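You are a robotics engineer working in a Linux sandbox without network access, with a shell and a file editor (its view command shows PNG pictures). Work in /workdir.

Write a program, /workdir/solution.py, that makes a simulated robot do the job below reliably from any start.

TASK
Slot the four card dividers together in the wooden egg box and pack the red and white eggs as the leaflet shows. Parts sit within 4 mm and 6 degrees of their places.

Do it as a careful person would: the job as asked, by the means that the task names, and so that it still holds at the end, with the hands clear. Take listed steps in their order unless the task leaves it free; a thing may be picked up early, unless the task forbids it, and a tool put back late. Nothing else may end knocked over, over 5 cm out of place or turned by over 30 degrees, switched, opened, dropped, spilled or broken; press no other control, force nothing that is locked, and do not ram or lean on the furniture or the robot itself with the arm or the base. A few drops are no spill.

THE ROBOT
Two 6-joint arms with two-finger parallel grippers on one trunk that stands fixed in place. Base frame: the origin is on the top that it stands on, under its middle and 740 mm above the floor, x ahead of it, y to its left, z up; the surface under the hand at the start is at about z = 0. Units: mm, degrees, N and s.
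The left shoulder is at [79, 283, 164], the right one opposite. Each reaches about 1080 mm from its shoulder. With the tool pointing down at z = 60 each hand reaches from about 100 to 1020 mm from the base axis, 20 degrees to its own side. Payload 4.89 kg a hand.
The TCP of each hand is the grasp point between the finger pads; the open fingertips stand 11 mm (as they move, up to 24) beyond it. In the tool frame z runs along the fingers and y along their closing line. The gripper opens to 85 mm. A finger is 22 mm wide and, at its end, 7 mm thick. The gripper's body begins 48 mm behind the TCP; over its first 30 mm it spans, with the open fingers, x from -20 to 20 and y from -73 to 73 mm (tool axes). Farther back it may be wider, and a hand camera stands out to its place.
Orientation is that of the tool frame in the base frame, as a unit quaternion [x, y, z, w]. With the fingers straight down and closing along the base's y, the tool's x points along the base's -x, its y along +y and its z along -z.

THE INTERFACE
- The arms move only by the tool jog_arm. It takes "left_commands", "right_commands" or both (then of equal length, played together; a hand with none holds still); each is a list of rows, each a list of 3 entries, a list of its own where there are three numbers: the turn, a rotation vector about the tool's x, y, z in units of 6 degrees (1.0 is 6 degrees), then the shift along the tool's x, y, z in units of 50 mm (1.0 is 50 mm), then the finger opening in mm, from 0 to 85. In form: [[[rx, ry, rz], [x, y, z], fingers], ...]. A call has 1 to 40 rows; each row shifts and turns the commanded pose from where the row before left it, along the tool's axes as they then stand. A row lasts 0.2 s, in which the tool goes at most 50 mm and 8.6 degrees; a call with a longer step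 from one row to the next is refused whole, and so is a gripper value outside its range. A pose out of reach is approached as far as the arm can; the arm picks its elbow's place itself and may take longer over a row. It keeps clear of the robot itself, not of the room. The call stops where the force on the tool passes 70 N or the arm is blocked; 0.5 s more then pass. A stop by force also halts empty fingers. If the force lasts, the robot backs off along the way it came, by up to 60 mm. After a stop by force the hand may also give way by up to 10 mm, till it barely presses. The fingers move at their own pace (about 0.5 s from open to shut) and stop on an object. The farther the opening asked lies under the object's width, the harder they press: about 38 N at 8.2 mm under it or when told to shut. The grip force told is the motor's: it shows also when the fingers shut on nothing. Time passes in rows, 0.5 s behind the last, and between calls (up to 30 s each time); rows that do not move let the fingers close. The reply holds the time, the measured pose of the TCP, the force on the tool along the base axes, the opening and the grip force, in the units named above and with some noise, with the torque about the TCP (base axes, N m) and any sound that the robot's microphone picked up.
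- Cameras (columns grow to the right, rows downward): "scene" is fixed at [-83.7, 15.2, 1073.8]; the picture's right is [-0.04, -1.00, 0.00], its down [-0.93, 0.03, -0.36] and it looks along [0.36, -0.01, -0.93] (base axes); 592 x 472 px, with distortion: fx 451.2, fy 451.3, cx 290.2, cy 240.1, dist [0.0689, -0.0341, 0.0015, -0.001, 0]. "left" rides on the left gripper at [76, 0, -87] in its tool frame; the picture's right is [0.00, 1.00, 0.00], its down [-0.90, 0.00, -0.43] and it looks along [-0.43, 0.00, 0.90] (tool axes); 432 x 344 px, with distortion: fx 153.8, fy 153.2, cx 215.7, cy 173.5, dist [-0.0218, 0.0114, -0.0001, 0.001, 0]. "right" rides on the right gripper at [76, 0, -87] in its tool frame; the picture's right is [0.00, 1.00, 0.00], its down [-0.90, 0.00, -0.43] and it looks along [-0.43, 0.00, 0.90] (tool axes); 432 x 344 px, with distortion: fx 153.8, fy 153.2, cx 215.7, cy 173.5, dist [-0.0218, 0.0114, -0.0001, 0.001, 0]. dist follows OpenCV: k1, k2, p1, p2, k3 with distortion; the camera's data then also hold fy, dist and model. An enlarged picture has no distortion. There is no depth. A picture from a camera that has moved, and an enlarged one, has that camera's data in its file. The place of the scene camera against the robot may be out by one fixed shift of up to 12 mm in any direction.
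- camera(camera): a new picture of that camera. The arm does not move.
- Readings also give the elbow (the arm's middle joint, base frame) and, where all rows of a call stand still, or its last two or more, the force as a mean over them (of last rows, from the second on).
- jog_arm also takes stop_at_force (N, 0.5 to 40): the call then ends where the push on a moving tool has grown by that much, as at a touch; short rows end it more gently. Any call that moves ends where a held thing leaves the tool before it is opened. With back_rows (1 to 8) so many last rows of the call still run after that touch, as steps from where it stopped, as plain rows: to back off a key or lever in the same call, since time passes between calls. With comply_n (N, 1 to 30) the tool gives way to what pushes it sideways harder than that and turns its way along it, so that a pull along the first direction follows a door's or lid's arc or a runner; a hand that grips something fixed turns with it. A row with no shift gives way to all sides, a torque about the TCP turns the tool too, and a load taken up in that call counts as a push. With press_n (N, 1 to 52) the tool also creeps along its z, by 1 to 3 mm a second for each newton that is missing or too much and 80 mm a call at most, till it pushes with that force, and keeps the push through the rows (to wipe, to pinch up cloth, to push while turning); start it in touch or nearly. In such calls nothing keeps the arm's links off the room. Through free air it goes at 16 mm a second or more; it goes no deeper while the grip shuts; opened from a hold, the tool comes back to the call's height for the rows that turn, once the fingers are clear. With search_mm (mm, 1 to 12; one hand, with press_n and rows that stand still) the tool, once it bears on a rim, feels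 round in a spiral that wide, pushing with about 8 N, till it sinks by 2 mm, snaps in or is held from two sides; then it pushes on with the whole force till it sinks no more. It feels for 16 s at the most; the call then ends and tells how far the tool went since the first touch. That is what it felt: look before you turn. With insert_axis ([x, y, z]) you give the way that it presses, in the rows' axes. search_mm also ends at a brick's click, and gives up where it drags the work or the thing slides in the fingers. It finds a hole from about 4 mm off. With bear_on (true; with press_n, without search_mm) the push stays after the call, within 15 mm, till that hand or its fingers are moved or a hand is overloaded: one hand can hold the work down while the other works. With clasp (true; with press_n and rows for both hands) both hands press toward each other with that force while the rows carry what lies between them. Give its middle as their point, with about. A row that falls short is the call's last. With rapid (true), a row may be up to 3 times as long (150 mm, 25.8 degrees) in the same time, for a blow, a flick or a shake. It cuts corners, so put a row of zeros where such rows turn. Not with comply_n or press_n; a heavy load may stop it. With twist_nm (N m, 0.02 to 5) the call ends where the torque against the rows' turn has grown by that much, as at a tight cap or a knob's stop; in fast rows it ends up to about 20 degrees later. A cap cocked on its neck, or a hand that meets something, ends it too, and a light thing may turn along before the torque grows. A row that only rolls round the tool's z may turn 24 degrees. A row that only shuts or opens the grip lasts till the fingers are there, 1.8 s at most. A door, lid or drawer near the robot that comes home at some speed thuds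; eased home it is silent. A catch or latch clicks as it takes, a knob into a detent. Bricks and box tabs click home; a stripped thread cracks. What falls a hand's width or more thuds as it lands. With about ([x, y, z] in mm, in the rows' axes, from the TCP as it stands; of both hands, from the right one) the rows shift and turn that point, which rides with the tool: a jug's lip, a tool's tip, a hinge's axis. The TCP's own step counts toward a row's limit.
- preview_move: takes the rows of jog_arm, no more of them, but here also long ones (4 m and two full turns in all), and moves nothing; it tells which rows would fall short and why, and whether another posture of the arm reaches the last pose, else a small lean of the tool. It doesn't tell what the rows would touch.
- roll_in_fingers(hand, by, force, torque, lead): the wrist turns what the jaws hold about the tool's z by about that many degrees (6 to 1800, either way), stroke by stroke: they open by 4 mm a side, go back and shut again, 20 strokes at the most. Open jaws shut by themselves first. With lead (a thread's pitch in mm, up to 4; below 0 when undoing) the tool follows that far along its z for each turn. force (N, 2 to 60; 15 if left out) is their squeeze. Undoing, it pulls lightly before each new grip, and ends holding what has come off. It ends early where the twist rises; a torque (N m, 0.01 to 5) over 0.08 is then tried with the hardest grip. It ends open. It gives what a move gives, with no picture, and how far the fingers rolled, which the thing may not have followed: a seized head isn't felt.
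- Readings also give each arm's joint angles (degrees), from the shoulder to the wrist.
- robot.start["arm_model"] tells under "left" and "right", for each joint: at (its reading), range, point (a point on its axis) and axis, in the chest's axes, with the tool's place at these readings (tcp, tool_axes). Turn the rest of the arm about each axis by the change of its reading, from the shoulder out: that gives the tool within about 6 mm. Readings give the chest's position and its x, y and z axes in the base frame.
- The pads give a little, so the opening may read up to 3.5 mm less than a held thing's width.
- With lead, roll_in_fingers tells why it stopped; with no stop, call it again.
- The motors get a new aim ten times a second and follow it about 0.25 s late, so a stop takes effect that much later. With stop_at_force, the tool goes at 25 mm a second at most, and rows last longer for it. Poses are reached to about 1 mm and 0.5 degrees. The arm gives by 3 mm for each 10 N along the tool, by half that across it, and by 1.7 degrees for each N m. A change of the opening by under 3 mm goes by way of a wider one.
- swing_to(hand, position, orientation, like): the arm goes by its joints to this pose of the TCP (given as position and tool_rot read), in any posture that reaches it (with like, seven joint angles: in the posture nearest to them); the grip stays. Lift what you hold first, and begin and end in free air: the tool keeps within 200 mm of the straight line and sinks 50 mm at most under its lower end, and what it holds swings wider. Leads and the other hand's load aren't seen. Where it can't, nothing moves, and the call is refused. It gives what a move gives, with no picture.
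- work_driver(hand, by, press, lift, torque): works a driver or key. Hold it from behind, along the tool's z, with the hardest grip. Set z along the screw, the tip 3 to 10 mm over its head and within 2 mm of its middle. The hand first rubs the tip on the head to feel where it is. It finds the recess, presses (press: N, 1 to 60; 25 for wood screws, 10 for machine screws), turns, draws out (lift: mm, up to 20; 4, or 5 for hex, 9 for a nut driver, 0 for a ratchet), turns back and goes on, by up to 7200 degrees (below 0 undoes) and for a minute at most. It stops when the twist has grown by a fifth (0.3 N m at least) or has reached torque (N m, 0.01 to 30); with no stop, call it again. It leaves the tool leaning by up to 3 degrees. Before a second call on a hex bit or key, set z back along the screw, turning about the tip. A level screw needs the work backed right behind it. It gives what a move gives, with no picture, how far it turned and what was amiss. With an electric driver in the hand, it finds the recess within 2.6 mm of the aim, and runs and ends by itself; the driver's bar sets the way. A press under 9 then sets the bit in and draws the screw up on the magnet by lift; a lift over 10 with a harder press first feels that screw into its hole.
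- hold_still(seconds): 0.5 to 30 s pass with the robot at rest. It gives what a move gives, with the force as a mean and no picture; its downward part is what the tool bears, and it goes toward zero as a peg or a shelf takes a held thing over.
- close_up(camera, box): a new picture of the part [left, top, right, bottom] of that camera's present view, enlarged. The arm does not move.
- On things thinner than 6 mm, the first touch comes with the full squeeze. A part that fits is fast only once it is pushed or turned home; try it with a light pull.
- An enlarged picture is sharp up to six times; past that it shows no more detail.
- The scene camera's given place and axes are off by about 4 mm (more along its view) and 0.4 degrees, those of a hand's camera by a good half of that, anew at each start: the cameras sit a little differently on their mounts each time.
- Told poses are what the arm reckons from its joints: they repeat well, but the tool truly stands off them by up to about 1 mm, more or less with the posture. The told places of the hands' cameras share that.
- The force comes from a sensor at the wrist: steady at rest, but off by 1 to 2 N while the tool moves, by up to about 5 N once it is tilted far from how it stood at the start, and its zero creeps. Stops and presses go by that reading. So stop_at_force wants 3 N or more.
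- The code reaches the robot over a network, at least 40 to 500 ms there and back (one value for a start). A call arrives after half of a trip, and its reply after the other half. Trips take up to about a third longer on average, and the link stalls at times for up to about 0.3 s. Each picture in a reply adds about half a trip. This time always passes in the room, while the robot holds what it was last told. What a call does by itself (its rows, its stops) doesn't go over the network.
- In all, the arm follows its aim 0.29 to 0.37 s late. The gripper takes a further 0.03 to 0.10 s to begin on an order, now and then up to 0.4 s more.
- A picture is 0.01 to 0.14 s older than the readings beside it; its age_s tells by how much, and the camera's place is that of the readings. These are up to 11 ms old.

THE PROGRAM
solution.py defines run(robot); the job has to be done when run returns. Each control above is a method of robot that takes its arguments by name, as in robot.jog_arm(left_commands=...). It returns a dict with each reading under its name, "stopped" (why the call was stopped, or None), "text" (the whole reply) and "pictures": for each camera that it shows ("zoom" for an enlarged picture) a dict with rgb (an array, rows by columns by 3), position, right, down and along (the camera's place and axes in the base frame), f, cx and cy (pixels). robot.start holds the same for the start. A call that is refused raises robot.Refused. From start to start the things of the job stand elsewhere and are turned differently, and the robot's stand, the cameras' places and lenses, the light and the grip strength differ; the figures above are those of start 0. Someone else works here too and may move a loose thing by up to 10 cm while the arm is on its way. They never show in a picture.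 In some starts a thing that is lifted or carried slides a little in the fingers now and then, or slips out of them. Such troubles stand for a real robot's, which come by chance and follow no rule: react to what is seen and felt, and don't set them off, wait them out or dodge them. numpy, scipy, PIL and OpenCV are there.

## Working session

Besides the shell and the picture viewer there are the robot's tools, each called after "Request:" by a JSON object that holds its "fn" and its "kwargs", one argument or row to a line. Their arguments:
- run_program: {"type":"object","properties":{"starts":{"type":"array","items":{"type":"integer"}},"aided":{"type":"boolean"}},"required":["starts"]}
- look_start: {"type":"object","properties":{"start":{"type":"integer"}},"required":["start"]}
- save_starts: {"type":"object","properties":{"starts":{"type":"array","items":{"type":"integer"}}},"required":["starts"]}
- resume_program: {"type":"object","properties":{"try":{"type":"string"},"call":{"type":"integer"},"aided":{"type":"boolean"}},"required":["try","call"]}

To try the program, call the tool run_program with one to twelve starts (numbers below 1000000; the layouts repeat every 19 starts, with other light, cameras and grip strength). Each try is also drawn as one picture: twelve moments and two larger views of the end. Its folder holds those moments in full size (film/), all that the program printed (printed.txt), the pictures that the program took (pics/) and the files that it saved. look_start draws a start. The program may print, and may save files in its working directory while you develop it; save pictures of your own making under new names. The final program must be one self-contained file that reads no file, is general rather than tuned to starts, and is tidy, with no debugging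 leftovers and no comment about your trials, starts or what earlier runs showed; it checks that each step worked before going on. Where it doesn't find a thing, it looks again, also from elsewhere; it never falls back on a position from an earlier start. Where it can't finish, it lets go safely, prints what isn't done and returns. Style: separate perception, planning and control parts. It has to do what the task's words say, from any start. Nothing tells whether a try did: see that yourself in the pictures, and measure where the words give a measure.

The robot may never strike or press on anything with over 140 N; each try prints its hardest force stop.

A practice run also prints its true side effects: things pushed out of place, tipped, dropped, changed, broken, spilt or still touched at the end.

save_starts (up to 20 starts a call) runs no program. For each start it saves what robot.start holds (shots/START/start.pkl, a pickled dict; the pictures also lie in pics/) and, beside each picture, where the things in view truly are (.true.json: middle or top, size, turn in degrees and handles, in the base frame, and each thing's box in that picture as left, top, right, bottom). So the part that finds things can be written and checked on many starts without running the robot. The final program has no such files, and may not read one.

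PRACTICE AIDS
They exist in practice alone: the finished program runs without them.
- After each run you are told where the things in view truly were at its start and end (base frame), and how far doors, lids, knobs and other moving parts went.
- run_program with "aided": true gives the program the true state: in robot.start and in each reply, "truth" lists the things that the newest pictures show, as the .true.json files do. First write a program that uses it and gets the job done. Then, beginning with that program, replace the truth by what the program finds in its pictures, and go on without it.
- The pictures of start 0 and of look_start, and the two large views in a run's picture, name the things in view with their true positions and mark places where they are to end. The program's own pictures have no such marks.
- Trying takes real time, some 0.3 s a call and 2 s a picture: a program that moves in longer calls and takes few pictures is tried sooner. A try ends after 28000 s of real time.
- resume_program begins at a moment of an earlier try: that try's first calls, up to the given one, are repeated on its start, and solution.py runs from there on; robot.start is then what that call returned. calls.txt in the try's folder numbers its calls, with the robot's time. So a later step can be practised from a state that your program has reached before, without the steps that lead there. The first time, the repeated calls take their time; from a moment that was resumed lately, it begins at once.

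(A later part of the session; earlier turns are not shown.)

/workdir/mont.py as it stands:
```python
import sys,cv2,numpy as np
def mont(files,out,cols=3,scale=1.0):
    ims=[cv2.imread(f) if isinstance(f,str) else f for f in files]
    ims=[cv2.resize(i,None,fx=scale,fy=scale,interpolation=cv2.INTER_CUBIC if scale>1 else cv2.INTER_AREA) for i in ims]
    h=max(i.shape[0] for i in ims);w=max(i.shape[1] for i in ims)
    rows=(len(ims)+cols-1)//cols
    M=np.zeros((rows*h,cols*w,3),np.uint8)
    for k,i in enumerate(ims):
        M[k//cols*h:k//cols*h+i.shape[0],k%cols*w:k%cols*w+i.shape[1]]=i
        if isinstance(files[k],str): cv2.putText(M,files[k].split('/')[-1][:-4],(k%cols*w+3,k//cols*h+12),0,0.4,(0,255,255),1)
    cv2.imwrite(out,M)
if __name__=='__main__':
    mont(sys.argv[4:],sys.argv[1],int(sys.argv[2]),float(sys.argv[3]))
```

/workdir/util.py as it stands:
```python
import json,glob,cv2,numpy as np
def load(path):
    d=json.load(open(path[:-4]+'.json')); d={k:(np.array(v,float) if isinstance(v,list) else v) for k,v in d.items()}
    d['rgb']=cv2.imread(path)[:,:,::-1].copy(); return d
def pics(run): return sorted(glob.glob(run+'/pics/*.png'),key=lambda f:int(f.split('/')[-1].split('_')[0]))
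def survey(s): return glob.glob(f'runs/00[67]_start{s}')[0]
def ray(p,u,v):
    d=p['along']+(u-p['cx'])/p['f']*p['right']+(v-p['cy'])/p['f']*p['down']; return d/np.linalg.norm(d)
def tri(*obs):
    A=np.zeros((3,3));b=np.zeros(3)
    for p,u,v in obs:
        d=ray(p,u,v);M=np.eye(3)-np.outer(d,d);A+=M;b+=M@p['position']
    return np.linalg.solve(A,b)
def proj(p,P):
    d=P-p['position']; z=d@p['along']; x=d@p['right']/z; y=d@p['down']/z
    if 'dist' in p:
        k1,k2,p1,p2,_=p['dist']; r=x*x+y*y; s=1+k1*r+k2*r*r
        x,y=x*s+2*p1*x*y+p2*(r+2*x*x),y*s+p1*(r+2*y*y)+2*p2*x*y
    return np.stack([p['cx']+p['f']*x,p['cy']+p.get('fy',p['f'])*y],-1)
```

```bash
cd /workdir && wc -l parts/* && cat build.sh debug.py lg.sh && cat dev.py && ls runs | tail -30
```

```text
   224 parts/10_geometry.py
   121 parts/20_view.py
   125 parts/21_box.py
   137 parts/22_cards.py
   187 parts/23_eggs.py
    93 parts/24_room.py
   128 parts/30_arm_model.py
   173 parts/31_scene.py
    92 parts/32_routes.py
   261 parts/33_grasps.py
   180 parts/40_control.py
   381 parts/50_job.py
  2102 total
#!/bin/sh
# ./build.sh -> final solution.py ; ./build.sh debug [extra.py] -> with the recorder
cd /workdir && cat parts/*.py > solution.py
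[ "$1" = debug ] && cat debug.py $2 >> solution.py
python3 -c "import solution" && wc -l solution.py


# ---- development only ----
import pickle as _pk, time as _tm, traceback as _tb, dataclasses as _dc
np.set_printoptions(precision=1,suppress=True,linewidth=200)
_LOG=[];_REC=[];_T=[0.0];_N=[0];_TRUTH=[None]
_print=print
_LIMIT=900
def print(*a): _LOG.append(f'{_N[0]:4d} {_T[0]:6.1f} '+' '.join(_fmt(x) for x in a))
def _fmt(x):
    if isinstance(x,Pose): return f'<{x.origin} y{x.yaw:.1f}'+(f' l{lean_of(x):.0f}>' if 1<lean_of(x)<179 else '>')
    if isinstance(x,Egg): return f'{x.colour[0].upper()}{x.centre} t{x.tilt:.0f}'+(f' b{bearing(x.axis):.0f}' if x.tilt>1 else '')
    if isinstance(x,Card): return f'card{_fmt(x.pose)}{"U" if x.slots_up else "D"}'
    if isinstance(x,Transfer): return f'{x.side} {_fmt(x.thing)} g{_fmt(x.grasp)} o{x.opening:.0f} -> {_fmt(x.goal)} c{x.cost:.0f}'
    if isinstance(x,(float,np.floating)): return f'{x:.2f}'
    if isinstance(x,(list,tuple)): return '('+', '.join(map(_fmt,x))+')'
    if isinstance(x,View): return f'pic{x._n}'
    if isinstance(x,Arm): return x.side
    return str(x)
_memo={}
def _enc(x):
    if isinstance(x,View): return dict(_t='View',picture=x._pic,n=x._n,tool=_enc(x.tool),camera=_enc(x.camera),opening=x._opening,truth=x._truth,mask=cv2.imencode('.png',np.isnan(x.logs[...,0]).astype(np.uint8))[1])
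    if isinstance(x,Patch): return dict(_t='Patch',mask=cv2.imencode('.png',x.mask.astype(np.uint8))[1])
    if any(x is g for g in GROOVES): return dict(_t='groove',k=GROOVES.index(x))
    if _dc.is_dataclass(x): return dict(_t=type(x).__name__,**{f.name:_enc(getattr(x,f.name)) for f in _dc.fields(x)})
    if isinstance(x,(list,tuple)): return type(x)(map(_enc,x))
    return x
_vi=View.__init__
def _vinit(self,picture,tool,mount,opening):
    _vi(self,picture,tool,mount,opening); self._n=_N[0]; self._opening=opening; self._truth=_TRUTH[0]
    self._pic={**picture,'rgb':cv2.imencode('.png',np.asarray(picture['rgb'],np.uint8))[1]}
View.__init__=_vinit
def _spy(name,show):
    f=globals().get(name)
    if f is None: return
    def g(*a):
        e=_enc(a); t=_tm.process_time(); r=f(*a); t=_tm.process_time()-t
        _REC.append((name,_N[0],e,_enc(r)))
        if show is not None: print(name,*[a[k] for k in show],'=>',r,*([f'[{t:.1f}s]'] if t>1 else []))
        return r
    globals()[name]=g
for _n,_s in dict(search_box=[],fit_box=[],fit_mount=[2],find_leaflet=[],read_plan=None,find_clutter=None,spot_eggs=None,spot_cards=None,fit_card=[1],notch_contrast=[],held_card=[1],held_egg=[1],measure_egg=[1,2],next_card_transfer=[],next_egg_transfer=[],card_rise=[],egg_release=None,card_release=None,spot_lying_cards=[],is_bare=[1]).items(): _spy(_n,_s)
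def _note(cls,name):
    f=getattr(cls,name)
    def g(self,*a,**k):
        print('#',name,*a[:2]); return f(self,*a,**k)
    setattr(cls,name,g)
for _n in [n for n in vars(Job) if n[0]!='_' and n not in('step','work') and callable(vars(Job)[n])]: _note(Job,_n)
for _n in ('survey','calibrate'): _note(Surveyor,_n)
class _Robot:
    def __init__(s,r): s.r=r; s.start=r.start; s.Refused=r.Refused
    def __getattr__(s,name):
        def call(**k):
            if _T[0]>_LIMIT: raise RuntimeError('too long')
            rep=getattr(s.r,name)(**k); _N[0]+=1; _T[0]=rep.get('t',_T[0])
            if name in('camera','close_up'): _TRUTH[0]=rep.get('truth')
            if name=='jog_arm':
                side='left' if 'left_commands' in k else 'right'
                extra=[l[:130] for l in rep['text'].split('\n') if not l.startswith(('left_','right_','t:','chest','stops so','hardest')) and 'joints allow' not in l and 'by as much as was asked' not in l]
                print('   jog',side[0],len(k[side+'_commands']),k.get('stop_at_force',''),rep[side+'_position'],'F',rep[side+'_wrist_force'],'M',rep[side+'_torque'],rep[side+'_opening'],rep[side+'_finger_force'],'STOP' if rep['stopped'] else '')
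                if extra: print('!!',extra)
            if name=='preview_move' and 'every row' not in rep['text']: print('!! preview',rep['text'][:200])
            return rep
        return call
_run=run
MOST_SETBACKS=5
def run(robot):
    t=_tm.process_time(); w=_tm.time()
    try: _run(_Robot(robot))
    except Exception: print('!! CRASH',_tb.format_exc()[-900:])
    open('log.txt','w').write('\n'.join(_LOG)+'\n'); _pk.dump(_REC,open('rec.pkl','wb'))
    for l in [l for l in _LOG if '!!' in l or 'Looking again' in l][:8]: _print(l[:1000 if 'CRASH' in l else 150])
    _print(_LOG[-1][-120:],f'cpu {_tm.process_time()-t:.0f} wall {_tm.time()-w:.0f}')
#!/bin/sh
# lg.sh run lo hi [nojog]
awk -v a=$2 -v b=$3 '$1>=a && $1<=b' runs/$1/log.txt | { [ -n "$4" ] && grep -v "   jog" || cat; } | sed 's/\([0-9]\.[0-9]\)0\b/\1/g; s/  */ /g' | cut -c1-${W:-170}
import glob,time
for f in sorted(glob.glob('/workdir/parts/*.py')): exec(compile(open(f).read(),f,'exec'))
from util import load,pics,survey
from mont import mont
import json
np.set_printoptions(precision=2,suppress=True,linewidth=200)
_a=np.radians(25.4)
M0=Pose(CAMERA_IN_TOOL,np.array([[0,1,0],[-np.cos(_a),0,-np.sin(_a)],[-np.sin(_a),0,np.cos(_a)]]).T)
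def vload(f,opening=85):
    p=load(f); cam=Pose(p['position'],np.array([p['right'],p['down'],p['along']]).T)
    v=View(p,cam@M0.inverse(),M0,opening); return v
def img(v): return np.clip(np.nan_to_num(np.exp(v.logs)-8),0,255).astype(np.uint8)[:,:,::-1].copy()
def poly(im,v,P,c=(0,255,0),closed=True):
    uv=v.project(P)
    if np.isfinite(uv).all(): cv2.polylines(im,[np.round(uv*16).astype(np.int32)],closed,c,1,cv2.LINE_AA,4)
def drawbox(im,v,b,c=(0,255,0)):
    for h in (BOX_INNER,BOX_OUTER): poly(im,v,b.to_world([[h,h,42],[h,-h,42],[-h,-h,42],[-h,h,42]]),c)
def drawegg(im,v,e,o=None,c=(0,255,0)):
    _,basis=_across_sight(v,e.centre); spokes=np.stack([np.cos(OUTLINE_ANGLES),np.sin(OUTLINE_ANGLES)],-1)@basis; r=np.full(60,24.)
    for _ in range(5): r-=Outline(v.camera.origin,unit(e.centre+spokes*r[:,None]-v.camera.origin),0,0).misfit(e.centre,e.axis)
    poly(im,v,e.centre+spokes*r[:,None],c); poly(im,v,np.array([e.centre,e.centre+29*e.axis]),c)
    if o is not None:
        for uv in v.project(o.origin+o.rays*200): cv2.circle(im,tuple(np.round(uv).astype(int)),1,(255,0,0),-1)
import pickle,sys,os
exec(open('/workdir/debug.py').read().split('def _fmt(x):')[1].split('_memo={}')[0].join(['def _fmt(x):','']))
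np.set_printoptions(precision=1,suppress=True,linewidth=200)
def P(*a): print(*map(_fmt,a))
def dec(x):
    if isinstance(x,(list,tuple)): return type(x)(map(dec,x))
    if isinstance(x,dict) and '_t' in x:
        t=x['_t']
        if t=='View':
            pic={**x['picture'],'rgb':cv2.imdecode(x['picture']['rgb'],-1)}; tool=dec(x['tool'])
            v=View(pic,tool,tool.inverse()@dec(x['camera']),x['opening']); v.logs[cv2.imdecode(x['mask'],-1)>0]=np.nan; v._n=x['n']; v.truth=x['truth']; v.raw=pic['rgb'][:,:,::-1].copy(); v.pic=pic; return v
        if t=='Patch': return Patch(cv2.imdecode(x['mask'],-1)>0)
        if t=='groove': return GROOVES[x['k']]
        return globals()[t](**{k:dec(v) for k,v in x.items() if k!='_t' and k in globals()[t].__dataclass_fields__})
    return x
def recs(run,name,lo=0,hi=1e9):
    for d in sorted(glob.glob(f'/workdir/runs/{run}/rec.pkl')):
        for nm,n,a,r in pickle.load(open(d,'rb')):
            if nm in name.split() and lo<=n<=hi: yield (d.split('/')[-2].replace('start',''),n),dec(a),dec(r)
def label(im,t): cv2.putText(im,str(t),(3,16),0,0.55,(255,255,255),1,cv2.LINE_AA); return im
def true_egg(v,c):
    T=[t for t in (v.truth or []) if 'ed egg' in t['name'] and span(t['centre'],c)<25]
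    return min(T,key=lambda t:span(t['centre'],c)) if T else None
006_start3
006_start5
006_start7
006_start8
006_start9
007_start1
007_start11
007_start12
007_start16
007_start18
007_start4
007_start6
008_start12
009_start12
010_start12
011_start1
011_start12
011_start6
012_start0
012_start10
012_start13
012_start14
012_start15
012_start17
012_start2
012_start3
012_start5
012_start7
012_start8
012_start9
```

```bash
cd /workdir && cat parts/10_geometry.py parts/20_view.py parts/21_box.py
```

```text
"""Slot four card dividers into the wooden egg box and pack the eggs as the leaflet shows.

The file has five parts: geometry, perception, planning, control and the job itself.
Lengths are in mm, forces in N and angles in degrees; places are in the base frame.
"""
import itertools
from dataclasses import dataclass, field, replace

import cv2
import numpy as np
from scipy import ndimage
from scipy.optimize import least_squares
from scipy.spatial.distance import cdist
from scipy.spatial.transform import Rotation

# =============================================================================
# Geometry
# =============================================================================

UP = np.array([0.0, 0.0, 1.0])

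BOX_OUTER, BOX_INNER = 88.5, 76.5       # half widths
BOX_FLOOR, BOX_RIM = 14.0, 42.0         # heights
GROOVE_OFFSET, GROOVE_END, GROOVE_HALF_WIDTH = 26.0, 81.5, 2.0
CELL_PITCH = 52.0

CARD_HALF_LENGTH, CARD_HEIGHT, CARD_THICKNESS = 80.5, 28.0, 3.0
RACK_CARD_TOP, RACK_HEIGHT = 36.0, 16.0

EGG_HALF_LENGTH, EGG_RADIUS, EGG_TAPER = 29.0, 22.0, 0.12
TRAY_PLATE, TRAY_CUPS = 4.0, 16.0       # heights

LEAFLET_WIDTH, LEAFLET_LENGTH, LEAFLET_LEAN, LEAFLET_DEPTH = 420.0, 297.0, 28.0, 193.0

PAD_HALF_WIDTH = 11.0
CAMERA_IN_TOOL = np.array([76.0, 0.0, -87.0])


def unit(v):
    return v / np.maximum(np.linalg.norm(v, axis=-1, keepdims=True), 1e-9)


def dot(a, b):
    return np.einsum("...i,...i->...", a, b)


def span(a, b):
    return float(np.linalg.norm(np.subtract(a, b)))


def heading(angle):
    """The level unit vector at this angle from the base's x."""
    return np.array([np.cos(np.radians(angle)), np.sin(np.radians(angle)), 0.0])


def bearing(v):
    return float(np.degrees(np.arctan2(v[1], v[0])))


def wrap(angle, period=360.0):
    return (angle + period / 2) % period - period / 2


def angle_between(a, b):
    return float(np.degrees(np.arccos(np.clip(unit(a) @ unit(b), -1, 1))))


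def turn(rotation_vector):
    return Rotation.from_rotvec(rotation_vector, degrees=True).as_matrix()


def turn_vector(matrix):
    return Rotation.from_matrix(matrix).as_rotvec(degrees=True)


def turn_onto(a, b):
    """The shortest rotation that takes direction a to direction b."""
    return turn(unit(np.cross(a, b)) * angle_between(a, b))


def pointing_down(yaw, pitch=0.0):
    """Tool axes with the fingers down; the hand camera then looks toward heading(yaw)."""
    return turn(UP * yaw) @ np.diag([-1.0, 1.0, -1.0]) @ turn([0.0, pitch, 0.0])


def fingertip_reach(opening):
    """How far the fingertips stand beyond the TCP."""
    return float(np.interp(opening, [0, 20, 42, 60, 73, 85], [24.5, 24.3, 22.3, 19.0, 15.5, 11.0]))


def grid(xs, ys, z=0.0):
    x, y = np.meshgrid(xs, ys, indexing="ij")
    return np.stack([x, y, np.full(x.shape, z)], axis=-1)


def block_corners(xs, ys, zs):
    return np.array(list(itertools.product(xs, ys, zs)), float)


@dataclass(frozen=True, eq=False)
class Pose:
    """A frame: its origin, and its axes as the columns of a matrix."""
    origin: np.ndarray
    axes: np.ndarray

    @staticmethod
    def level(x, y, yaw, z=0.0):
        return Pose(np.array([x, y, z], float), turn(UP * yaw))

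    @property
    def yaw(self):
        return bearing(self.axes[:, 0])

    def to_world(self, points):
        return np.asarray(points, float) @ self.axes.T + self.origin

    def to_local(self, points):
        return (np.asarray(points, float) - self.origin) @ self.axes

    def shifted(self, shift):
        return Pose(self.origin + shift, self.axes)

    def backed(self, distance):
        """Drawn back along its own z."""
        return self.shifted(-distance * self.axes[:, 2])

    def turn_to(self, other):
        return turn_vector(self.axes.T @ other.axes)

    def toward(self, other, share):
        return Pose(self.origin + share * (other.origin - self.origin), self.axes @ turn(share * self.turn_to(other)))

    def inverse(self):
        return Pose(-self.origin @ self.axes, self.axes.T)

    def __matmul__(self, other):
        return Pose(self.to_world(other.origin), self.axes @ other.axes)


def _egg_spheres():
    """The egg as a row of inscribed spheres: places along its axis, and radii."""
    t = np.cos(np.linspace(0, np.pi, 400))
    height, radius = EGG_HALF_LENGTH * t, EGG_RADIUS * np.sqrt(1 - t * t) * (1 - EGG_TAPER * t)
    places = np.linspace(-10.0, 17.0, 19)
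    return places, np.hypot(height - places[:, None], radius).min(axis=1)


EGG_SPHERE_PLACES, EGG_SPHERE_RADII = _egg_spheres()


@dataclass(frozen=True, eq=False)
class Egg:
    """An egg; its axis runs from the blunt end to the tip."""
    colour: str
    centre: np.ndarray
    axis: np.ndarray
    outlines: tuple = ()        # as the cameras have seen it lie

    @property
    def tilt(self):
        return angle_between(self.axis, UP)

    @property
    def spheres(self):
        """Rows of x, y, z and radius."""
        return np.column_stack([self.centre + EGG_SPHERE_PLACES[:, None] * self.axis, EGG_SPHERE_RADII])

    @property
    def belly(self):
        """The middle of its widest ring."""
        return self.spheres[np.argmax(EGG_SPHERE_RADII), :3]

    @property
    def foot(self):
        """The height of what it rests on; it lies a little lower on its side than its outline suggests."""
        return float((self.spheres[:, 2] - EGG_SPHERE_RADII).min() + 1.7 * np.hypot(*self.axis[:2]))

    def width(self, direction):
        places = EGG_SPHERE_PLACES * (self.axis @ direction)
        return float((places + EGG_SPHERE_RADII).max() - (places - EGG_SPHERE_RADII).min())

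    def moved(self, pose):
        return Egg(self.colour, pose.to_world(self.centre), pose.axes @ self.axis)

    def resting_on(self, height):
        return replace(self, centre=self.centre + UP * (height - self.foot))


@dataclass(frozen=True, eq=False)
class Card:
    """A divider; its pose lies in the middle of the top edge, with x along that edge and z up."""
    pose: Pose
    slots_up: bool

    @property
    def corners(self):
        return self.pose.to_world(block_corners([-CARD_HALF_LENGTH, CARD_HALF_LENGTH], [-2, 2], [-CARD_HEIGHT, 0]))

    @property
    def spheres(self):
        points = block_corners(np.linspace(-75, 75, 16), [0], [-6, 6 - CARD_HEIGHT])
        return np.column_stack([self.pose.to_world(points), np.full(len(points), 6.0)])

    def moved(self, pose):
        return replace(self, pose=pose @ self.pose)


# In the box's frame: the places of the two lower and the two upper cards, and the egg cells.
GROOVES = [Pose.level(0, 0, yaw, BOX_RIM) @ Pose.level(0, side * GROOVE_OFFSET, 0)
           for yaw in (0, 90) for side in (1, -1)]
CELLS = list(itertools.product((-1, 0, 1), repeat=2))
HALF_TURN = Pose.level(0, 0, 180)


def cell_centre(box, cell):
    """Where the middle of an egg lies that stands in this cell."""
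    return box.to_world([CELL_PITCH * cell[0], CELL_PITCH * cell[1], BOX_FLOOR + EGG_HALF_LENGTH])


def rim_corners(box, margin):
    sides = [-BOX_OUTER - margin, BOX_OUTER + margin]
    return box.to_world(block_corners(sides, sides, [BOX_RIM]))


# =============================================================================
# Perception: pictures
# =============================================================================

WORK_X, WORK_Y = (-20.0, 720.0), (-720.0, 580.0)      # the part of the table that is searched


def brightness(logs):
    return logs.mean(axis=-1)


def coolness(logs):
    """Low on wood and cloth, middling on white and grey things, high on the cards."""
    return logs[..., 2] - logs[..., 0]


def redness(logs):
    """Near zero or below on everything but the red eggs."""
    return 0.6 * logs[..., 0] + 0.4 * logs[..., 2] - logs[..., 1]


def seen_mean(values, axis, least=0.5):
    """The mean of the samples that were seen; NaN where too few were."""
    seen = np.isfinite(values)
    mean = np.where(seen, values, 0).sum(axis=axis) / np.maximum(seen.sum(axis=axis), 1)
    return np.where(seen.mean(axis=axis) >= least, mean, np.nan)


def peak_place(values, index):
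    """The place of a peak to a fraction of a sample."""
    if not 0 < index < len(values) - 1:
        return float(index)
    before, at, after = values[index - 1:index + 2]
    return index + float(np.clip(0.5 * (after - before) / max(2 * at - before - after, 1e-9), -0.5, 0.5))


def disc(radius):
    return cv2.getStructuringElement(cv2.MORPH_ELLIPSE, (2 * int(radius) + 1,) * 2)


class View:
    """A picture of a hand camera as logarithms of its colours, with NaN where something hides the table."""

    def __init__(self, picture, tool, mount, opening):
        self.tool, self.camera = tool, tool @ mount
        self.focal = np.array([picture["f"], picture.get("fy", picture["f"])])
        self.middle = np.array([picture["cx"], picture["cy"]])
        rgb = np.asarray(picture["rgb"], np.float32)
        if picture.get("dist") is not None:
            matrix = np.array([[self.focal[0], 0, self.middle[0]], [0, self.focal[1], self.middle[1]], [0, 0, 1]])
            maps = cv2.initUndistortRectifyMap(matrix, np.asarray(picture["dist"], float), None, matrix,
                                               rgb.shape[1::-1], cv2.CV_32FC1)
            rgb = cv2.remap(rgb, *maps, cv2.INTER_LINEAR, borderMode=cv2.BORDER_REPLICATE)
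        self.logs = np.log(cv2.GaussianBlur(rgb, (0, 0), 0.6) + 8)
        self._hide_hand(opening)

    def _hide_hand(self, opening):
        face, tip = opening / 2, fingertip_reach(opening)
        pad = block_corners([-13, 13], [face - 1.5, face + 16], [tip + 1.5, tip - 45])
        linkage = np.concatenate([block_corners([-21, 21], [face - 2, face + 36], [tip - 39]),
                                  block_corners([-21, 21], [0, 76], [-90])])
        for side in ([1, 1, 1], [1, -1, 1]):
            self.hide(self.tool.to_world(pad * side))
            self.hide(self.tool.to_world(linkage * side))
        self.hide(self.tool.to_world(block_corners([-30, 30], [-40, 40], [-46, -90])))

    def hide(self, points):
        """Blank what a convex thing with these corners covers."""
        pixels = self.project(points).reshape(-1, 2)
        pixels = pixels[np.isfinite(pixels[:, 0])]
        if len(pixels) >= 3:
            mask = np.zeros(self.logs.shape[:2], np.uint8)
            cv2.fillConvexPoly(mask, cv2.convexHull(np.round(pixels).astype(np.int32)), 1)
            self.logs[mask > 0] = np.nan

    def hide_spheres(self, spheres, margin=0.0):
        """Blank what the convex hull of these spheres covers."""
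        centres, radii = spheres[:, :3], spheres[:, 3] + margin
        sight = unit(centres - self.camera.origin)[:, None]
        across = unit(np.cross(sight, self.camera.axes[:, 1]))
        angles = np.linspace(0, 2 * np.pi, 20, endpoint=False)[:, None]
        ring = np.cos(angles) * across + np.sin(angles) * np.cross(sight, across)
        self.hide(centres[:, None] + ring * np.reshape(radii, (-1, 1, 1)))

    def project(self, points):
        local = self.camera.to_local(points)
        depth = np.where(local[..., 2:] > 10, local[..., 2:], np.nan)
        return local[..., :2] / depth * self.focal + self.middle

    def sample(self, points):
        """The colours at a 2-D array of points."""
        pixels = np.nan_to_num(self.project(points), nan=-9).astype(np.float32)
        return cv2.remap(self.logs, pixels, None, cv2.INTER_LINEAR, borderValue=(np.nan,) * 3)

    def share_seen(self, centre, half_width):
        """How much of a level square round this point is in sight."""
        steps = np.linspace(-half_width, half_width, 7)
        return float(np.isfinite(self.sample(grid(steps, steps) + centre)).mean())

    def onto_height(self, points, height):
        """Slide points along their lines of sight to this height."""
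        sight = points - self.camera.origin
        return self.camera.origin + sight * (height - self.camera.origin[2]) / sight[..., 2:]

    def pixel_size(self, point):
        return float(self.camera.to_local(point)[2] / self.focal[0])

    def table_colour(self):
        points = grid(np.arange(60.0, 520.0, 8.0), np.arange(*WORK_Y, 8.0))
        return np.nanmedian(self.sample(points), axis=(0, 1))


def along_mean(image, length, axis):
    return ndimage.uniform_filter1d(image, int(length) // 2 * 2 + 1, axis=axis, mode="constant")


def shifted(image, steps, axis):
    """The image read so many samples farther along an axis."""
    return np.roll(image, -int(round(steps)), axis=axis)


# =============================================================================
# Perception: the box, and the hand cameras' mounts measured on it
# =============================================================================

RIM_PIECES = np.array([-62.0, -42.0, -10.0, 10.0, 42.0, 62.0])   # along a wall, clear of the grooves


def search_box(view, around, reach):
    """The rough place of the box: where four bright, wood-coloured ridges form its rim."""
    step = 2.5
    steps = np.arange(-reach - 100, reach + 100, step)
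    points = grid(steps, steps, BOX_RIM)
    wood = coolness(view.table_colour())
    middle = (BOX_OUTER + BOX_INNER) / 2 / step
    best_score, best = 0.3, None
    for yaw in np.arange(-45.0, 45.0, 2.0):
        frame = Pose.level(around[0], around[1], yaw)
        logs = view.sample(frame.to_world(points))
        light = logs[..., 0] + logs[..., 1]
        wooden = coolness(logs) < wood + 0.2
        walls = []
        for axis, sign in itertools.product((0, 1), (1, -1)):
            inner = shifted(light, -sign, axis) - shifted(light, -4 * sign, axis)
            outer = shifted(light, sign, axis) - shifted(light, 4 * sign, axis)
            ridge = np.nan_to_num(np.clip(inner / 0.3, -1, 1) * 0.6 + np.clip(outer / 0.3, 0, 1) * 0.4) * wooden
            walls.append(shifted(along_mean(ridge, 2 * BOX_INNER / step, 1 - axis), sign * middle, axis))
        score = (np.mean(walls, axis=0) + np.min(walls, axis=0)) / 2
        place = np.unravel_index(score.argmax(), score.shape)
        if score[place] > best_score:
            best_score, best = score[place], Pose.level(*frame.to_world(points[place])[:2], yaw)
    return best


def along_grain(view, box):
    """The box's frame with x along the grain of its empty floor."""
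    steps = np.arange(-48.0, 48.1, 3.0)
    floor = coolness(view.sample(box.to_world(grid(steps, steps, BOX_FLOOR))))
    stripes = [np.nansum(np.abs(np.diff(seen_mean(floor, axis)[::4]))) for axis in (0, 1)]
    return box if stripes[0] > stripes[1] else box @ Pose.level(0, 0, -90)


def rim_edges(view, box, reach):
    """Points on the edges of the rim, each as wall number, distance from the middle and place seen."""
    step = 0.2
    offsets = np.arange(-reach - 4, reach + 4, step)
    blur = max(0.3, 0.7 * view.pixel_size(box.origin)) / step
    pieces, slopes = [], []
    for wall, edge, along in itertools.product(range(4), (BOX_INNER, BOX_OUTER), RIM_PIECES):
        frame = box @ Pose.level(0, 0, 90 * wall)
        logs = view.sample(frame.to_world(grid(edge + offsets, along + np.linspace(-9, 9, 37), BOX_RIM)))
        slope = ndimage.gaussian_filter1d(np.exp(seen_mean(logs[..., :2].mean(axis=-1), 1)), blur, order=1)
        slope = np.nan_to_num(slope / np.exp(seen_mean(logs[..., :2].ravel(), 0, 0.1))) / step
        pieces.append((wall, edge, along))
        slopes.append(np.maximum(slope, 0) if edge == BOX_INNER else np.maximum(-slope, 0.4 * slope))
    walls, edges, alongs = np.array(pieces).T
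    votes = np.tanh(np.array(slopes) / 0.15) * np.where(edges == BOX_INNER, 1.0, 0.5)[:, None]
    signs = np.where(walls < 2, 1, -1)

    shifts = np.arange(-reach, reach, step)
    best_score, expected = -1.0, None
    for twist, growth in itertools.product(np.linspace(-0.04, 0.04, 21), np.linspace(-2.4, 2.4, 13)):
        moves = signs[:, None] * shifts + (growth - twist * alongs)[:, None]
        indices = np.clip(np.round((moves - offsets[0]) / step).astype(int), 0, len(offsets) - 1)
        gains = np.take_along_axis(votes, indices, axis=1)
        totals = np.array([gains[walls % 2 == pair].sum(axis=0) for pair in (0, 1)])
        if totals.max(axis=1).sum() > best_score:
            best_score = totals.max(axis=1).sum()
            expected = indices[np.arange(len(walls)), totals.argmax(axis=1)[walls.astype(int) % 2]]

    found = []
    for (wall, edge, along), slope, index in zip(pieces, slopes, expected):
        low = max(index - 6, 0)
        peak = low + int(slope[low:index + 7].argmax())
        if abs(peak - index) < 6 and slope[peak] > 0.035:
            offset = offsets[0] + step * peak_place(slope, peak)
            found.append([wall, edge, *(box @ Pose.level(0, 0, 90 * wall)).to_world([edge + offset, along, BOX_RIM])])
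    return np.array(found).reshape(-1, 5)


def rim_misfit(edges, view, camera, box):
    """How far the edge points lie off the box's rim if the picture was taken from this camera pose."""
    sight = view.camera.to_local(edges[:, 2:]) @ camera.axes.T
    points = box.to_local(camera.origin + sight * (box.origin[2] + BOX_RIM - camera.origin[2]) / sight[:, 2:])
    angles = edges[:, 0] * np.pi / 2
    return points[:, 0] * np.cos(angles) + points[:, 1] * np.sin(angles) - edges[:, 1]


def fit_box(view, guess, reach=7.0, height_play=0.5):
    """The exact pose of the box from a close picture, or None if it isn't near the guess."""
    edges = rim_edges(view, guess, reach)
    if len(edges) < 10:
        return None

    def residuals(values):
        return np.append(rim_misfit(edges, view, view.camera, Pose.level(*values)), 0.3 * values[3] / height_play)

    fit = least_squares(residuals, [*guess.origin[:2], guess.yaw, 0.0])
    fit = least_squares(residuals, fit.x, loss="cauchy", f_scale=0.3)
    box = Pose.level(*fit.x)
    good = edges[np.abs(fit.fun[:-1]) < 0.35 + 0.4 * view.pixel_size(guess.origin)]
    per_wall = np.bincount(good[good[:, 1] == BOX_INNER, 0].astype(int), minlength=4)
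    pieces = np.concatenate([(box @ Pose.level(0, 0, 90 * wall)).to_world(grid([BOX_INNER], RIM_PIECES, BOX_RIM))[0]
                             for wall in range(4)])
    in_sight = sum(view.share_seen(piece, 13) == 1 for piece in pieces)
    both_ways = min(per_wall[::2].sum(), per_wall[1::2].sum()) >= 2
    return box if both_ways and len(good) >= max(10, 0.7 * len(edges)) and per_wall.sum() >= 0.7 * in_sight else None


def fit_mount(views, boxes, mount):
    """The camera's pose on the tool that makes pictures from several sides agree on one box."""
    edges = [rim_edges(view, box, 1.0) for view, box in zip(views, boxes)]

    def corrected(values):
        return mount @ Pose(values[:3], turn(values[3:6]))

    def residuals(values):
        box = Pose.level(*values[6:])
        misfits = [rim_misfit(e, view, view.tool @ corrected(values), box) for e, view in zip(edges, views)]
        return np.concatenate(misfits + [values[:3] * 0.08, values[3:6] * 0.8, values[9:] * 0.4])

    start = np.r_[np.zeros(6), np.mean([box.origin[:2] for box in boxes], axis=0), boxes[0].yaw, 0.0]
    fit = least_squares(residuals, start, loss="soft_l1", f_scale=0.3)
    return corrected(fit.x), Pose.level(*fit.x[6:]), float(np.percentile(np.abs(fit.fun), 80))
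```

```bash
cd /workdir && cat parts/50_job.py
```

```text
# =============================================================================
# The job: looking
# =============================================================================

LOOKOUTS = [("right", (310.0, -170.0)), ("left", (310.0, 200.0)), ("left", (170.0, -220.0)), ("right", (450.0, -380.0)),
            ("right", (420.0, 0.0)), ("left", (170.0, 0.0)), ("right", (280.0, -560.0)), ("left", (450.0, 340.0))]


class Surveyor:
    """Takes the cameras to where they are needed and keeps the scene up to date."""

    def __init__(self, arms, scene):
        self.arms, self.scene = arms, scene

    def go_above(self, arm, target, height):
        poses = viewpoints(arm.hand, np.asarray(target), height, self.scene)
        pose = next((pose for pose in poses if idle_place(arm.hand, [pose], self.arms.other(arm).hand)), None)
        if pose is None:
            raise Setback(f"the {arm.side} camera can't get above {np.round(target[:2])}")
        self.arms.travel(arm, pose)

    def lookouts(self):
        """Take the hands to one place after another, high over the table."""
        for side, (x, y) in LOOKOUTS:
            arm = self.arms[side]
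            ahead = Pose(np.array([x + 30, y, SURVEY_HEIGHT]), pointing_down(0))
            try:
                if arm.hand.slack([ahead])[0] > 5:
                    self.arms.travel(arm, ahead)
                else:
                    self.go_above(arm, (x, y), SURVEY_HEIGHT)
            except Setback:
                continue
            yield arm, self.arms.look(arm)

    def find_leaflet_and_box(self):
        scene, views, box = self.scene, [], None
        for arm, view in self.lookouts():
            views.append(view)
            box = search_box(view, view.tool.origin, 330) or box
            if len(views) < 2:
                continue
            scene.leaflet = find_leaflet(views) or scene.leaflet
            if scene.leaflet is not None and scene.plan is None:
                corners = block_corners(*([middle - 75, middle + 75] for middle in PLAN_MIDDLE), [0])
                for reader in (self.arms.other(arm), arm):
                    scene.plan = scene.plan or read_plan(
                        self.arms.look(reader, sheet_frame(scene.leaflet).to_world(corners)), scene.leaflet)
            if box is not None and scene.plan is not None:
                scene.box = along_grain(self.arms.look(arm, rim_corners(box, 15)), box)
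                if abs(wrap(scene.box.yaw)) > 45:
                    scene.plan = {(-left, ahead): colour for (ahead, left), colour in scene.plan.items()}
                return
        raise Setback("the leaflet or the box wasn't found")

    def calibrate(self, arm):
        """Measure on the box how the camera really sits on the hand."""
        views, boxes = [], []
        for pose in calibration_poses(arm.hand, self.scene):
            self.arms.travel(arm, pose)
            view = self.arms.look(arm, rim_corners(self.scene.box, 15))
            box = fit_box(view, self.scene.box, 10.0, 3.0)
            if box is not None:
                views.append(view)
                boxes.append(box)
        if len(views) >= 4:
            mount, box, misfit = fit_mount(views, boxes, arm.mount)
            if misfit < 0.7:
                arm.mount, self.scene.box = mount, box
                return
        self.scene.box = None
        raise Setback("the box didn't stay put while it was measured")

    def _box_view(self, arm, points):
        view = self.arms.look(arm, points)
        for egg in self.scene.eggs:
            view.hide_spheres(egg.spheres, 2.0)
        if arm.load is not None:
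            view.hide_spheres(arm.load.moved(view.tool).spheres, 2.0 * isinstance(arm.load, Egg))
        return view

    def measure_box(self, arm):
        """Fit the box from where the hand is; search for it from higher up if it isn't where it was."""
        scene = self.scene
        guess = scene.box
        for height in (None, 300.0, 400.0):
            if height:
                self.go_above(arm, scene.box.origin, height)
                guess = search_box(self.arms.look(arm), scene.box.origin, height / 2)
                if guess is None:
                    continue
                scene.move_box(guess)
                self.go_above(arm, guess.origin, 190.0)
            view = self._box_view(arm, rim_corners(guess, 15))
            box = fit_box(view, guess)
            if box is not None:
                scene.move_box(box)
                return view
        raise Setback("the box wasn't found")

    def measure_egg(self, arm, guess):
        """The egg near the guess as it lies now, or None."""
        view = self.arms.look(arm, guess.centre + block_corners(*[[-36, 36]] * 3))
        for egg in self.scene.eggs:
            if span(view.onto_height(egg.centre, guess.centre[2]), guess.centre) > 28:
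                view.hide_spheres(egg.spheres)
        support = self.scene.support(guess.centre)
        egg = measure_egg(view, guess, support)
        return measure_egg(view, replace(guess, outlines=()), support) if egg is None and guess.outlines else egg

    def update_egg(self, arm, known):
        egg = self.measure_egg(arm, known)
        self.scene.eggs = [e for e in self.scene.eggs if e is not known and (not egg or span(e.centre, egg.centre) > 30)]
        self.scene.eggs += [egg] if egg else []
        return egg

    def update_eggs(self, arm, view):
        """Keep the eggs that show where they were, and measure all else that looks like one."""
        scene = self.scene
        view.hide(leaflet_corners(scene.leaflet))
        spots = spot_eggs(view)

        def matches(spot, egg, tolerance):
            return spot.colour == egg.colour and span(view.onto_height(egg.centre, spot.centre[2]), spot.centre) < tolerance

        for egg in list(scene.eggs):
            if view.share_seen(egg.centre, 25) > 0.8 and not any(matches(spot, egg, 7) for spot in spots):
                self.update_egg(arm, egg)
        for spot in spots:
            if not any(matches(spot, egg, 25) for egg in scene.eggs):
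                self.update_egg(arm, spot)

    def update_cards(self, arm, view):
        scene = self.scene
        view.hide(leaflet_corners(scene.leaflet))
        guesses = [pose for pose in spot_cards(view, view.tool.origin, 270) if not scene.in_box(pose.origin)]
        guesses = side_by_side([pose for pose in guesses if scene.tray.distance(pose.origin) > 15])
        if not guesses:
            return
        self.go_above(arm, np.mean([pose.origin for pose in guesses], axis=0), 170.0)
        cards = []
        for guess in guesses:
            view = self.arms.look(arm, guess.to_world(block_corners([-100, 100], [-15, 15], [0])))
            pose = fit_card(view, guess)
            if pose is not None:
                cards.append(Card(pose, notch_contrast(view, pose) > 0.25))
        if len(cards) > len(scene.cards):
            scene.cards = cards
            if len(cards) >= len(scene.rack):
                scene.rack = [card.pose for card in cards]

    def survey(self):
        """Look over the table, from more places while something is missing."""
        scene = self.scene
        scene.cards = []
        for count, (arm, view) in enumerate(self.lookouts()):
            box = search_box(view, scene.box.origin, 150)
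            if box is not None and span(box.origin, scene.box.origin) > 6:
                scene.move_box(box)
            if count == 0:
                scene.tray, scene.cloth = map(Patch, find_clutter(view, scene.leaflet, scene.box))
            self.update_eggs(arm, view)
            if count and len(scene.cards) + len(scene.filled) < len(GROOVES):
                self.update_cards(arm, view)
            if not scene.missing():
                return


# =============================================================================
# The job: handling
# =============================================================================

MOST_STEPS, MOST_SETBACKS = 120, 20


class Job:
    def __init__(self, robot):
        self.scene = Scene()
        self.arms = Arms(robot, self.scene)
        self.surveyor = Surveyor(self.arms, self.scene)
        self.transfer = None        # the one under way
        self.surveyed = False

    def work(self):
        """Take step after step, and tell whether the job got done."""
        setbacks = 0
        for arm in self.arms:
            arm.follow([arm.pose.shifted(UP * max(SURVEY_HEIGHT - arm.pose.origin[2], 1.0))])
        for _ in range(MOST_STEPS):
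            try:
                if self.step():
                    return True
            except Setback as setback:
                print(f"Looking again: {setback}.")
                setbacks, self.surveyed = setbacks + 1, False
                if setbacks == MOST_SETBACKS:
                    break
        return False

    def step(self):
        scene = self.scene
        loaded = next((arm for arm in self.arms if arm.load is not None), None)
        uncalibrated = next((arm for arm in self.arms if arm.mount is arm.told_mount), None)
        if scene.box is None:
            self.surveyor.find_leaflet_and_box()
        elif uncalibrated:
            self.surveyor.calibrate(uncalibrated)
        elif loaded:
            (self.slot_card if isinstance(loaded.load, Card) else self.set_egg_down)(loaded)
        elif not self.surveyed:
            self.surveyor.survey()
            self.surveyed = True
        elif len(scene.filled) < len(GROOVES):
            self.take_card()
        elif scene.open_cells():
            self.take_egg()
        else:
            return self.inspect()
        return False

    def _hover(self, transfer):
        arm = self.arms[transfer.side]
        arm.fingers = transfer.opening
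        self.arms.travel(arm, transfer.grasp.backed(HOVER), [transfer.grasp, transfer.grasp.shifted(UP * 95)])
        return arm

    def _pick(self, arm, transfer, width, squeeze):
        hover = transfer.grasp.backed(HOVER - 10)
        arm.follow([hover])
        blocked = arm.feel(transfer.grasp, 6.0, 0.0)
        if blocked or not arm.grip(transfer.thing, width, squeeze):
            arm.set_fingers(transfer.opening)
            arm.withdraw(hover.origin - arm.pose.origin)
            raise Setback("the fingers met something" if blocked else "the fingers closed on nothing")
        self.transfer = transfer
        self.scene.remove(transfer.thing)
        arm.withdraw(UP * 15)

    def take_card(self):
        scene = self.scene
        transfer = next_card_transfer((self.arms.left.hand, self.arms.right.hand), scene)
        if transfer is None:
            raise Setback("no card is there that can be taken")
        arm, known = self._hover(transfer), transfer.thing
        view = self.arms.look(arm, known.pose.to_world(block_corners([-97, 97], [-15, 15], [0])))
        pose = fit_card(view, known.pose)
        if pose is None:
            raise Setback("a card isn't where it was")
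        notch_contrast(view, pose)
        card = replace(known, pose=pose)
        scene.cards[scene.cards.index(known)] = card
        grasp = pose @ known.pose.inverse() @ transfer.grasp
        self._pick(arm, replace(transfer, thing=card, grasp=grasp), CARD_THICKNESS, CARD_THICKNESS)

    def _above_release(self, arm, plan_release, height):
        """Bring the load over its place in the box, measured anew, and give the pose to let go at."""
        for _ in range(3):
            release, _ = plan_release(arm.hand, self.transfer.goal, self.arms.other(arm).hand, self.scene)
            if release is None:
                break
            self.arms.travel(arm, release.shifted(UP * height), [release])
            box, pose = self.scene.box, arm.pose
            self.surveyor.measure_box(arm)
            if arm.pose is pose:
                return self.scene.box @ box.inverse() @ release
        raise Setback("the place in the box can't be reached")

    def slot_card(self, arm):
        scene, groove = self.scene, self.transfer.goal
        seat = self._above_release(arm, card_release, 50.0) @ arm.load.pose
        for nudge in (0.0, 1.5, -1.5):
            end = max(arm.load.pose.to_world(block_corners([-CARD_HALF_LENGTH, CARD_HALF_LENGTH], [0], [0])).tolist())
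            view = self.arms.look(arm, arm.pose.to_world(end + block_corners([-26, 26], [0], [0])))
            arm.load = held_card(view, arm.load) or arm.load
            release = seat @ Pose.level(nudge, 0, 0) @ arm.load.pose.inverse()
            arm.follow([release.shifted(UP * (CARD_HEIGHT + 18))])
            if not arm.feel(release.shifted(UP * (CARD_HEIGHT - 5)), 5.0, 10.0):
                arm.feel(release.shifted(-UP * 3), 9.0, 9.0)
            short = arm.pose.origin[2] - release.origin[2]
            print("short", short)
            if short < 13:
                break
            arm.withdraw(UP * (50 - short))
        else:
            raise Setback("the card doesn't enter its grooves")
        arm.set_fingers(16.0)
        arm.withdraw(UP * 40)
        self.check_seat(arm, groove)

    def check_seat(self, arm, groove):
        """See that the card is home, and press it down with the fingertips where it stands proud."""
        scene = self.scene
        for _ in range(4):
            seat = scene.box @ groove
            self.surveyor.go_above(arm, seat.origin + 95 * unit((scene.box.origin - seat.origin) * [1, 1, 0]), 125.0)
            view = self.surveyor.measure_box(arm)
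            seat = scene.box @ groove
            rises = card_rise(view, seat)
            if rises is None:
                break
            if rises.max() < 2.0:
                scene.filled.append(groove)
                return
            arm.fingers = 0.0
            pose = pressing_pose(arm.hand, seat.to_world([50 * np.sign(rises[1] - rises[0]), 0, 0]),
                                 self.arms.other(arm).hand, scene)
            if pose is None:
                break
            self.arms.travel(arm, pose.shifted(UP * 25), [pose])
            arm.feel(pose.shifted(-UP * 3), 10.0, 12.0)
            arm.withdraw(UP * 25)
        raise Setback("the card doesn't sit in its grooves")

    def take_egg(self):
        scene = self.scene
        transfer = next_egg_transfer((self.arms.right.hand, self.arms.left.hand), scene)
        if transfer is None:
            raise Setback("no egg is there that can be taken")
        arm = self._hover(transfer)
        egg = self.surveyor.update_egg(arm, transfer.thing)
        if egg is None:
            raise Setback("an egg isn't where it was")
        transfer = adapted_transfer(transfer, egg, arm.hand, scene)
        if transfer is not None:
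            self._pick(arm, transfer, egg.width(transfer.grasp.axes[:, 1]), EGG_SQUEEZE)

    def set_egg_down(self, arm):
        scene, goal = self.scene, self.transfer.goal
        in_cell = goal in CELLS
        if in_cell:
            release = self._above_release(arm, egg_release, 65.0)
        else:
            release, _ = egg_release(arm.hand, goal, self.arms.other(arm).hand, scene)
            if release is None:
                raise Setback("the spot for the egg can't be reached")
            self.arms.travel(arm, release.shifted(UP * 80), [release])
        centre = release.to_world(arm.load.centre)
        view = self.arms.look(arm, arm.pose.to_world(arm.load.centre + block_corners(*[[-30, 30]] * 3)))
        arm.load = held_egg(view, arm.load) or arm.load
        release = release.shifted(centre - release.to_world(arm.load.centre))
        arm.follow([release.shifted(UP * 44)])
        arm.feel(release.shifted(-UP * 5), 3.5, 12.0)
        short = arm.pose.origin[2] - release.origin[2]
        print("short", short)
        if short > 7:
            arm.withdraw(UP * (70 - short))
            raise Setback("the egg met something on its way down")
        egg = arm.load.moved(arm.pose)
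        arm.set_fingers(release_opening(arm.load, in_cell))
        arm.withdraw(-HOVER * arm.pose.axes[:, 2])
        if self.surveyor.update_egg(arm, egg) is None:
            raise Setback("the egg didn't stay where it was put")

    def inspect(self):
        """Look at every cell once more, and tell whether all is in its place."""
        arm = self.arms[self.transfer.side]
        self.surveyor.go_above(arm, self.scene.box.origin, 220.0)
        self.surveyor.measure_box(arm)
        for egg in list(self.scene.eggs):
            self.surveyor.update_egg(arm, egg)
        return not self.scene.open_cells()

    def clear_away(self):
        """Put back what a hand still holds, and take both hands off the table."""
        for arm in self.arms:
            try:
                if arm.load is not None:
                    self.arms.travel(arm, self.transfer.grasp.shifted(UP * 40))
                    arm.feel(self.transfer.grasp.shifted(-UP * 8), 4.0, 20.0)
                    arm.set_fingers(self.transfer.opening)
                    arm.withdraw(-HOVER * arm.pose.axes[:, 2])
                self.arms.park(arm)
            except Setback as setback:
                print(f"The {arm.side} hand stays where it is: {setback}.")


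def run(robot):
    job = Job(robot)
    done = job.work()
    job.clear_away()
    print("The dividers are slotted and the eggs packed." if done else f"Not done: {job.scene.left_to_do()}.")
```

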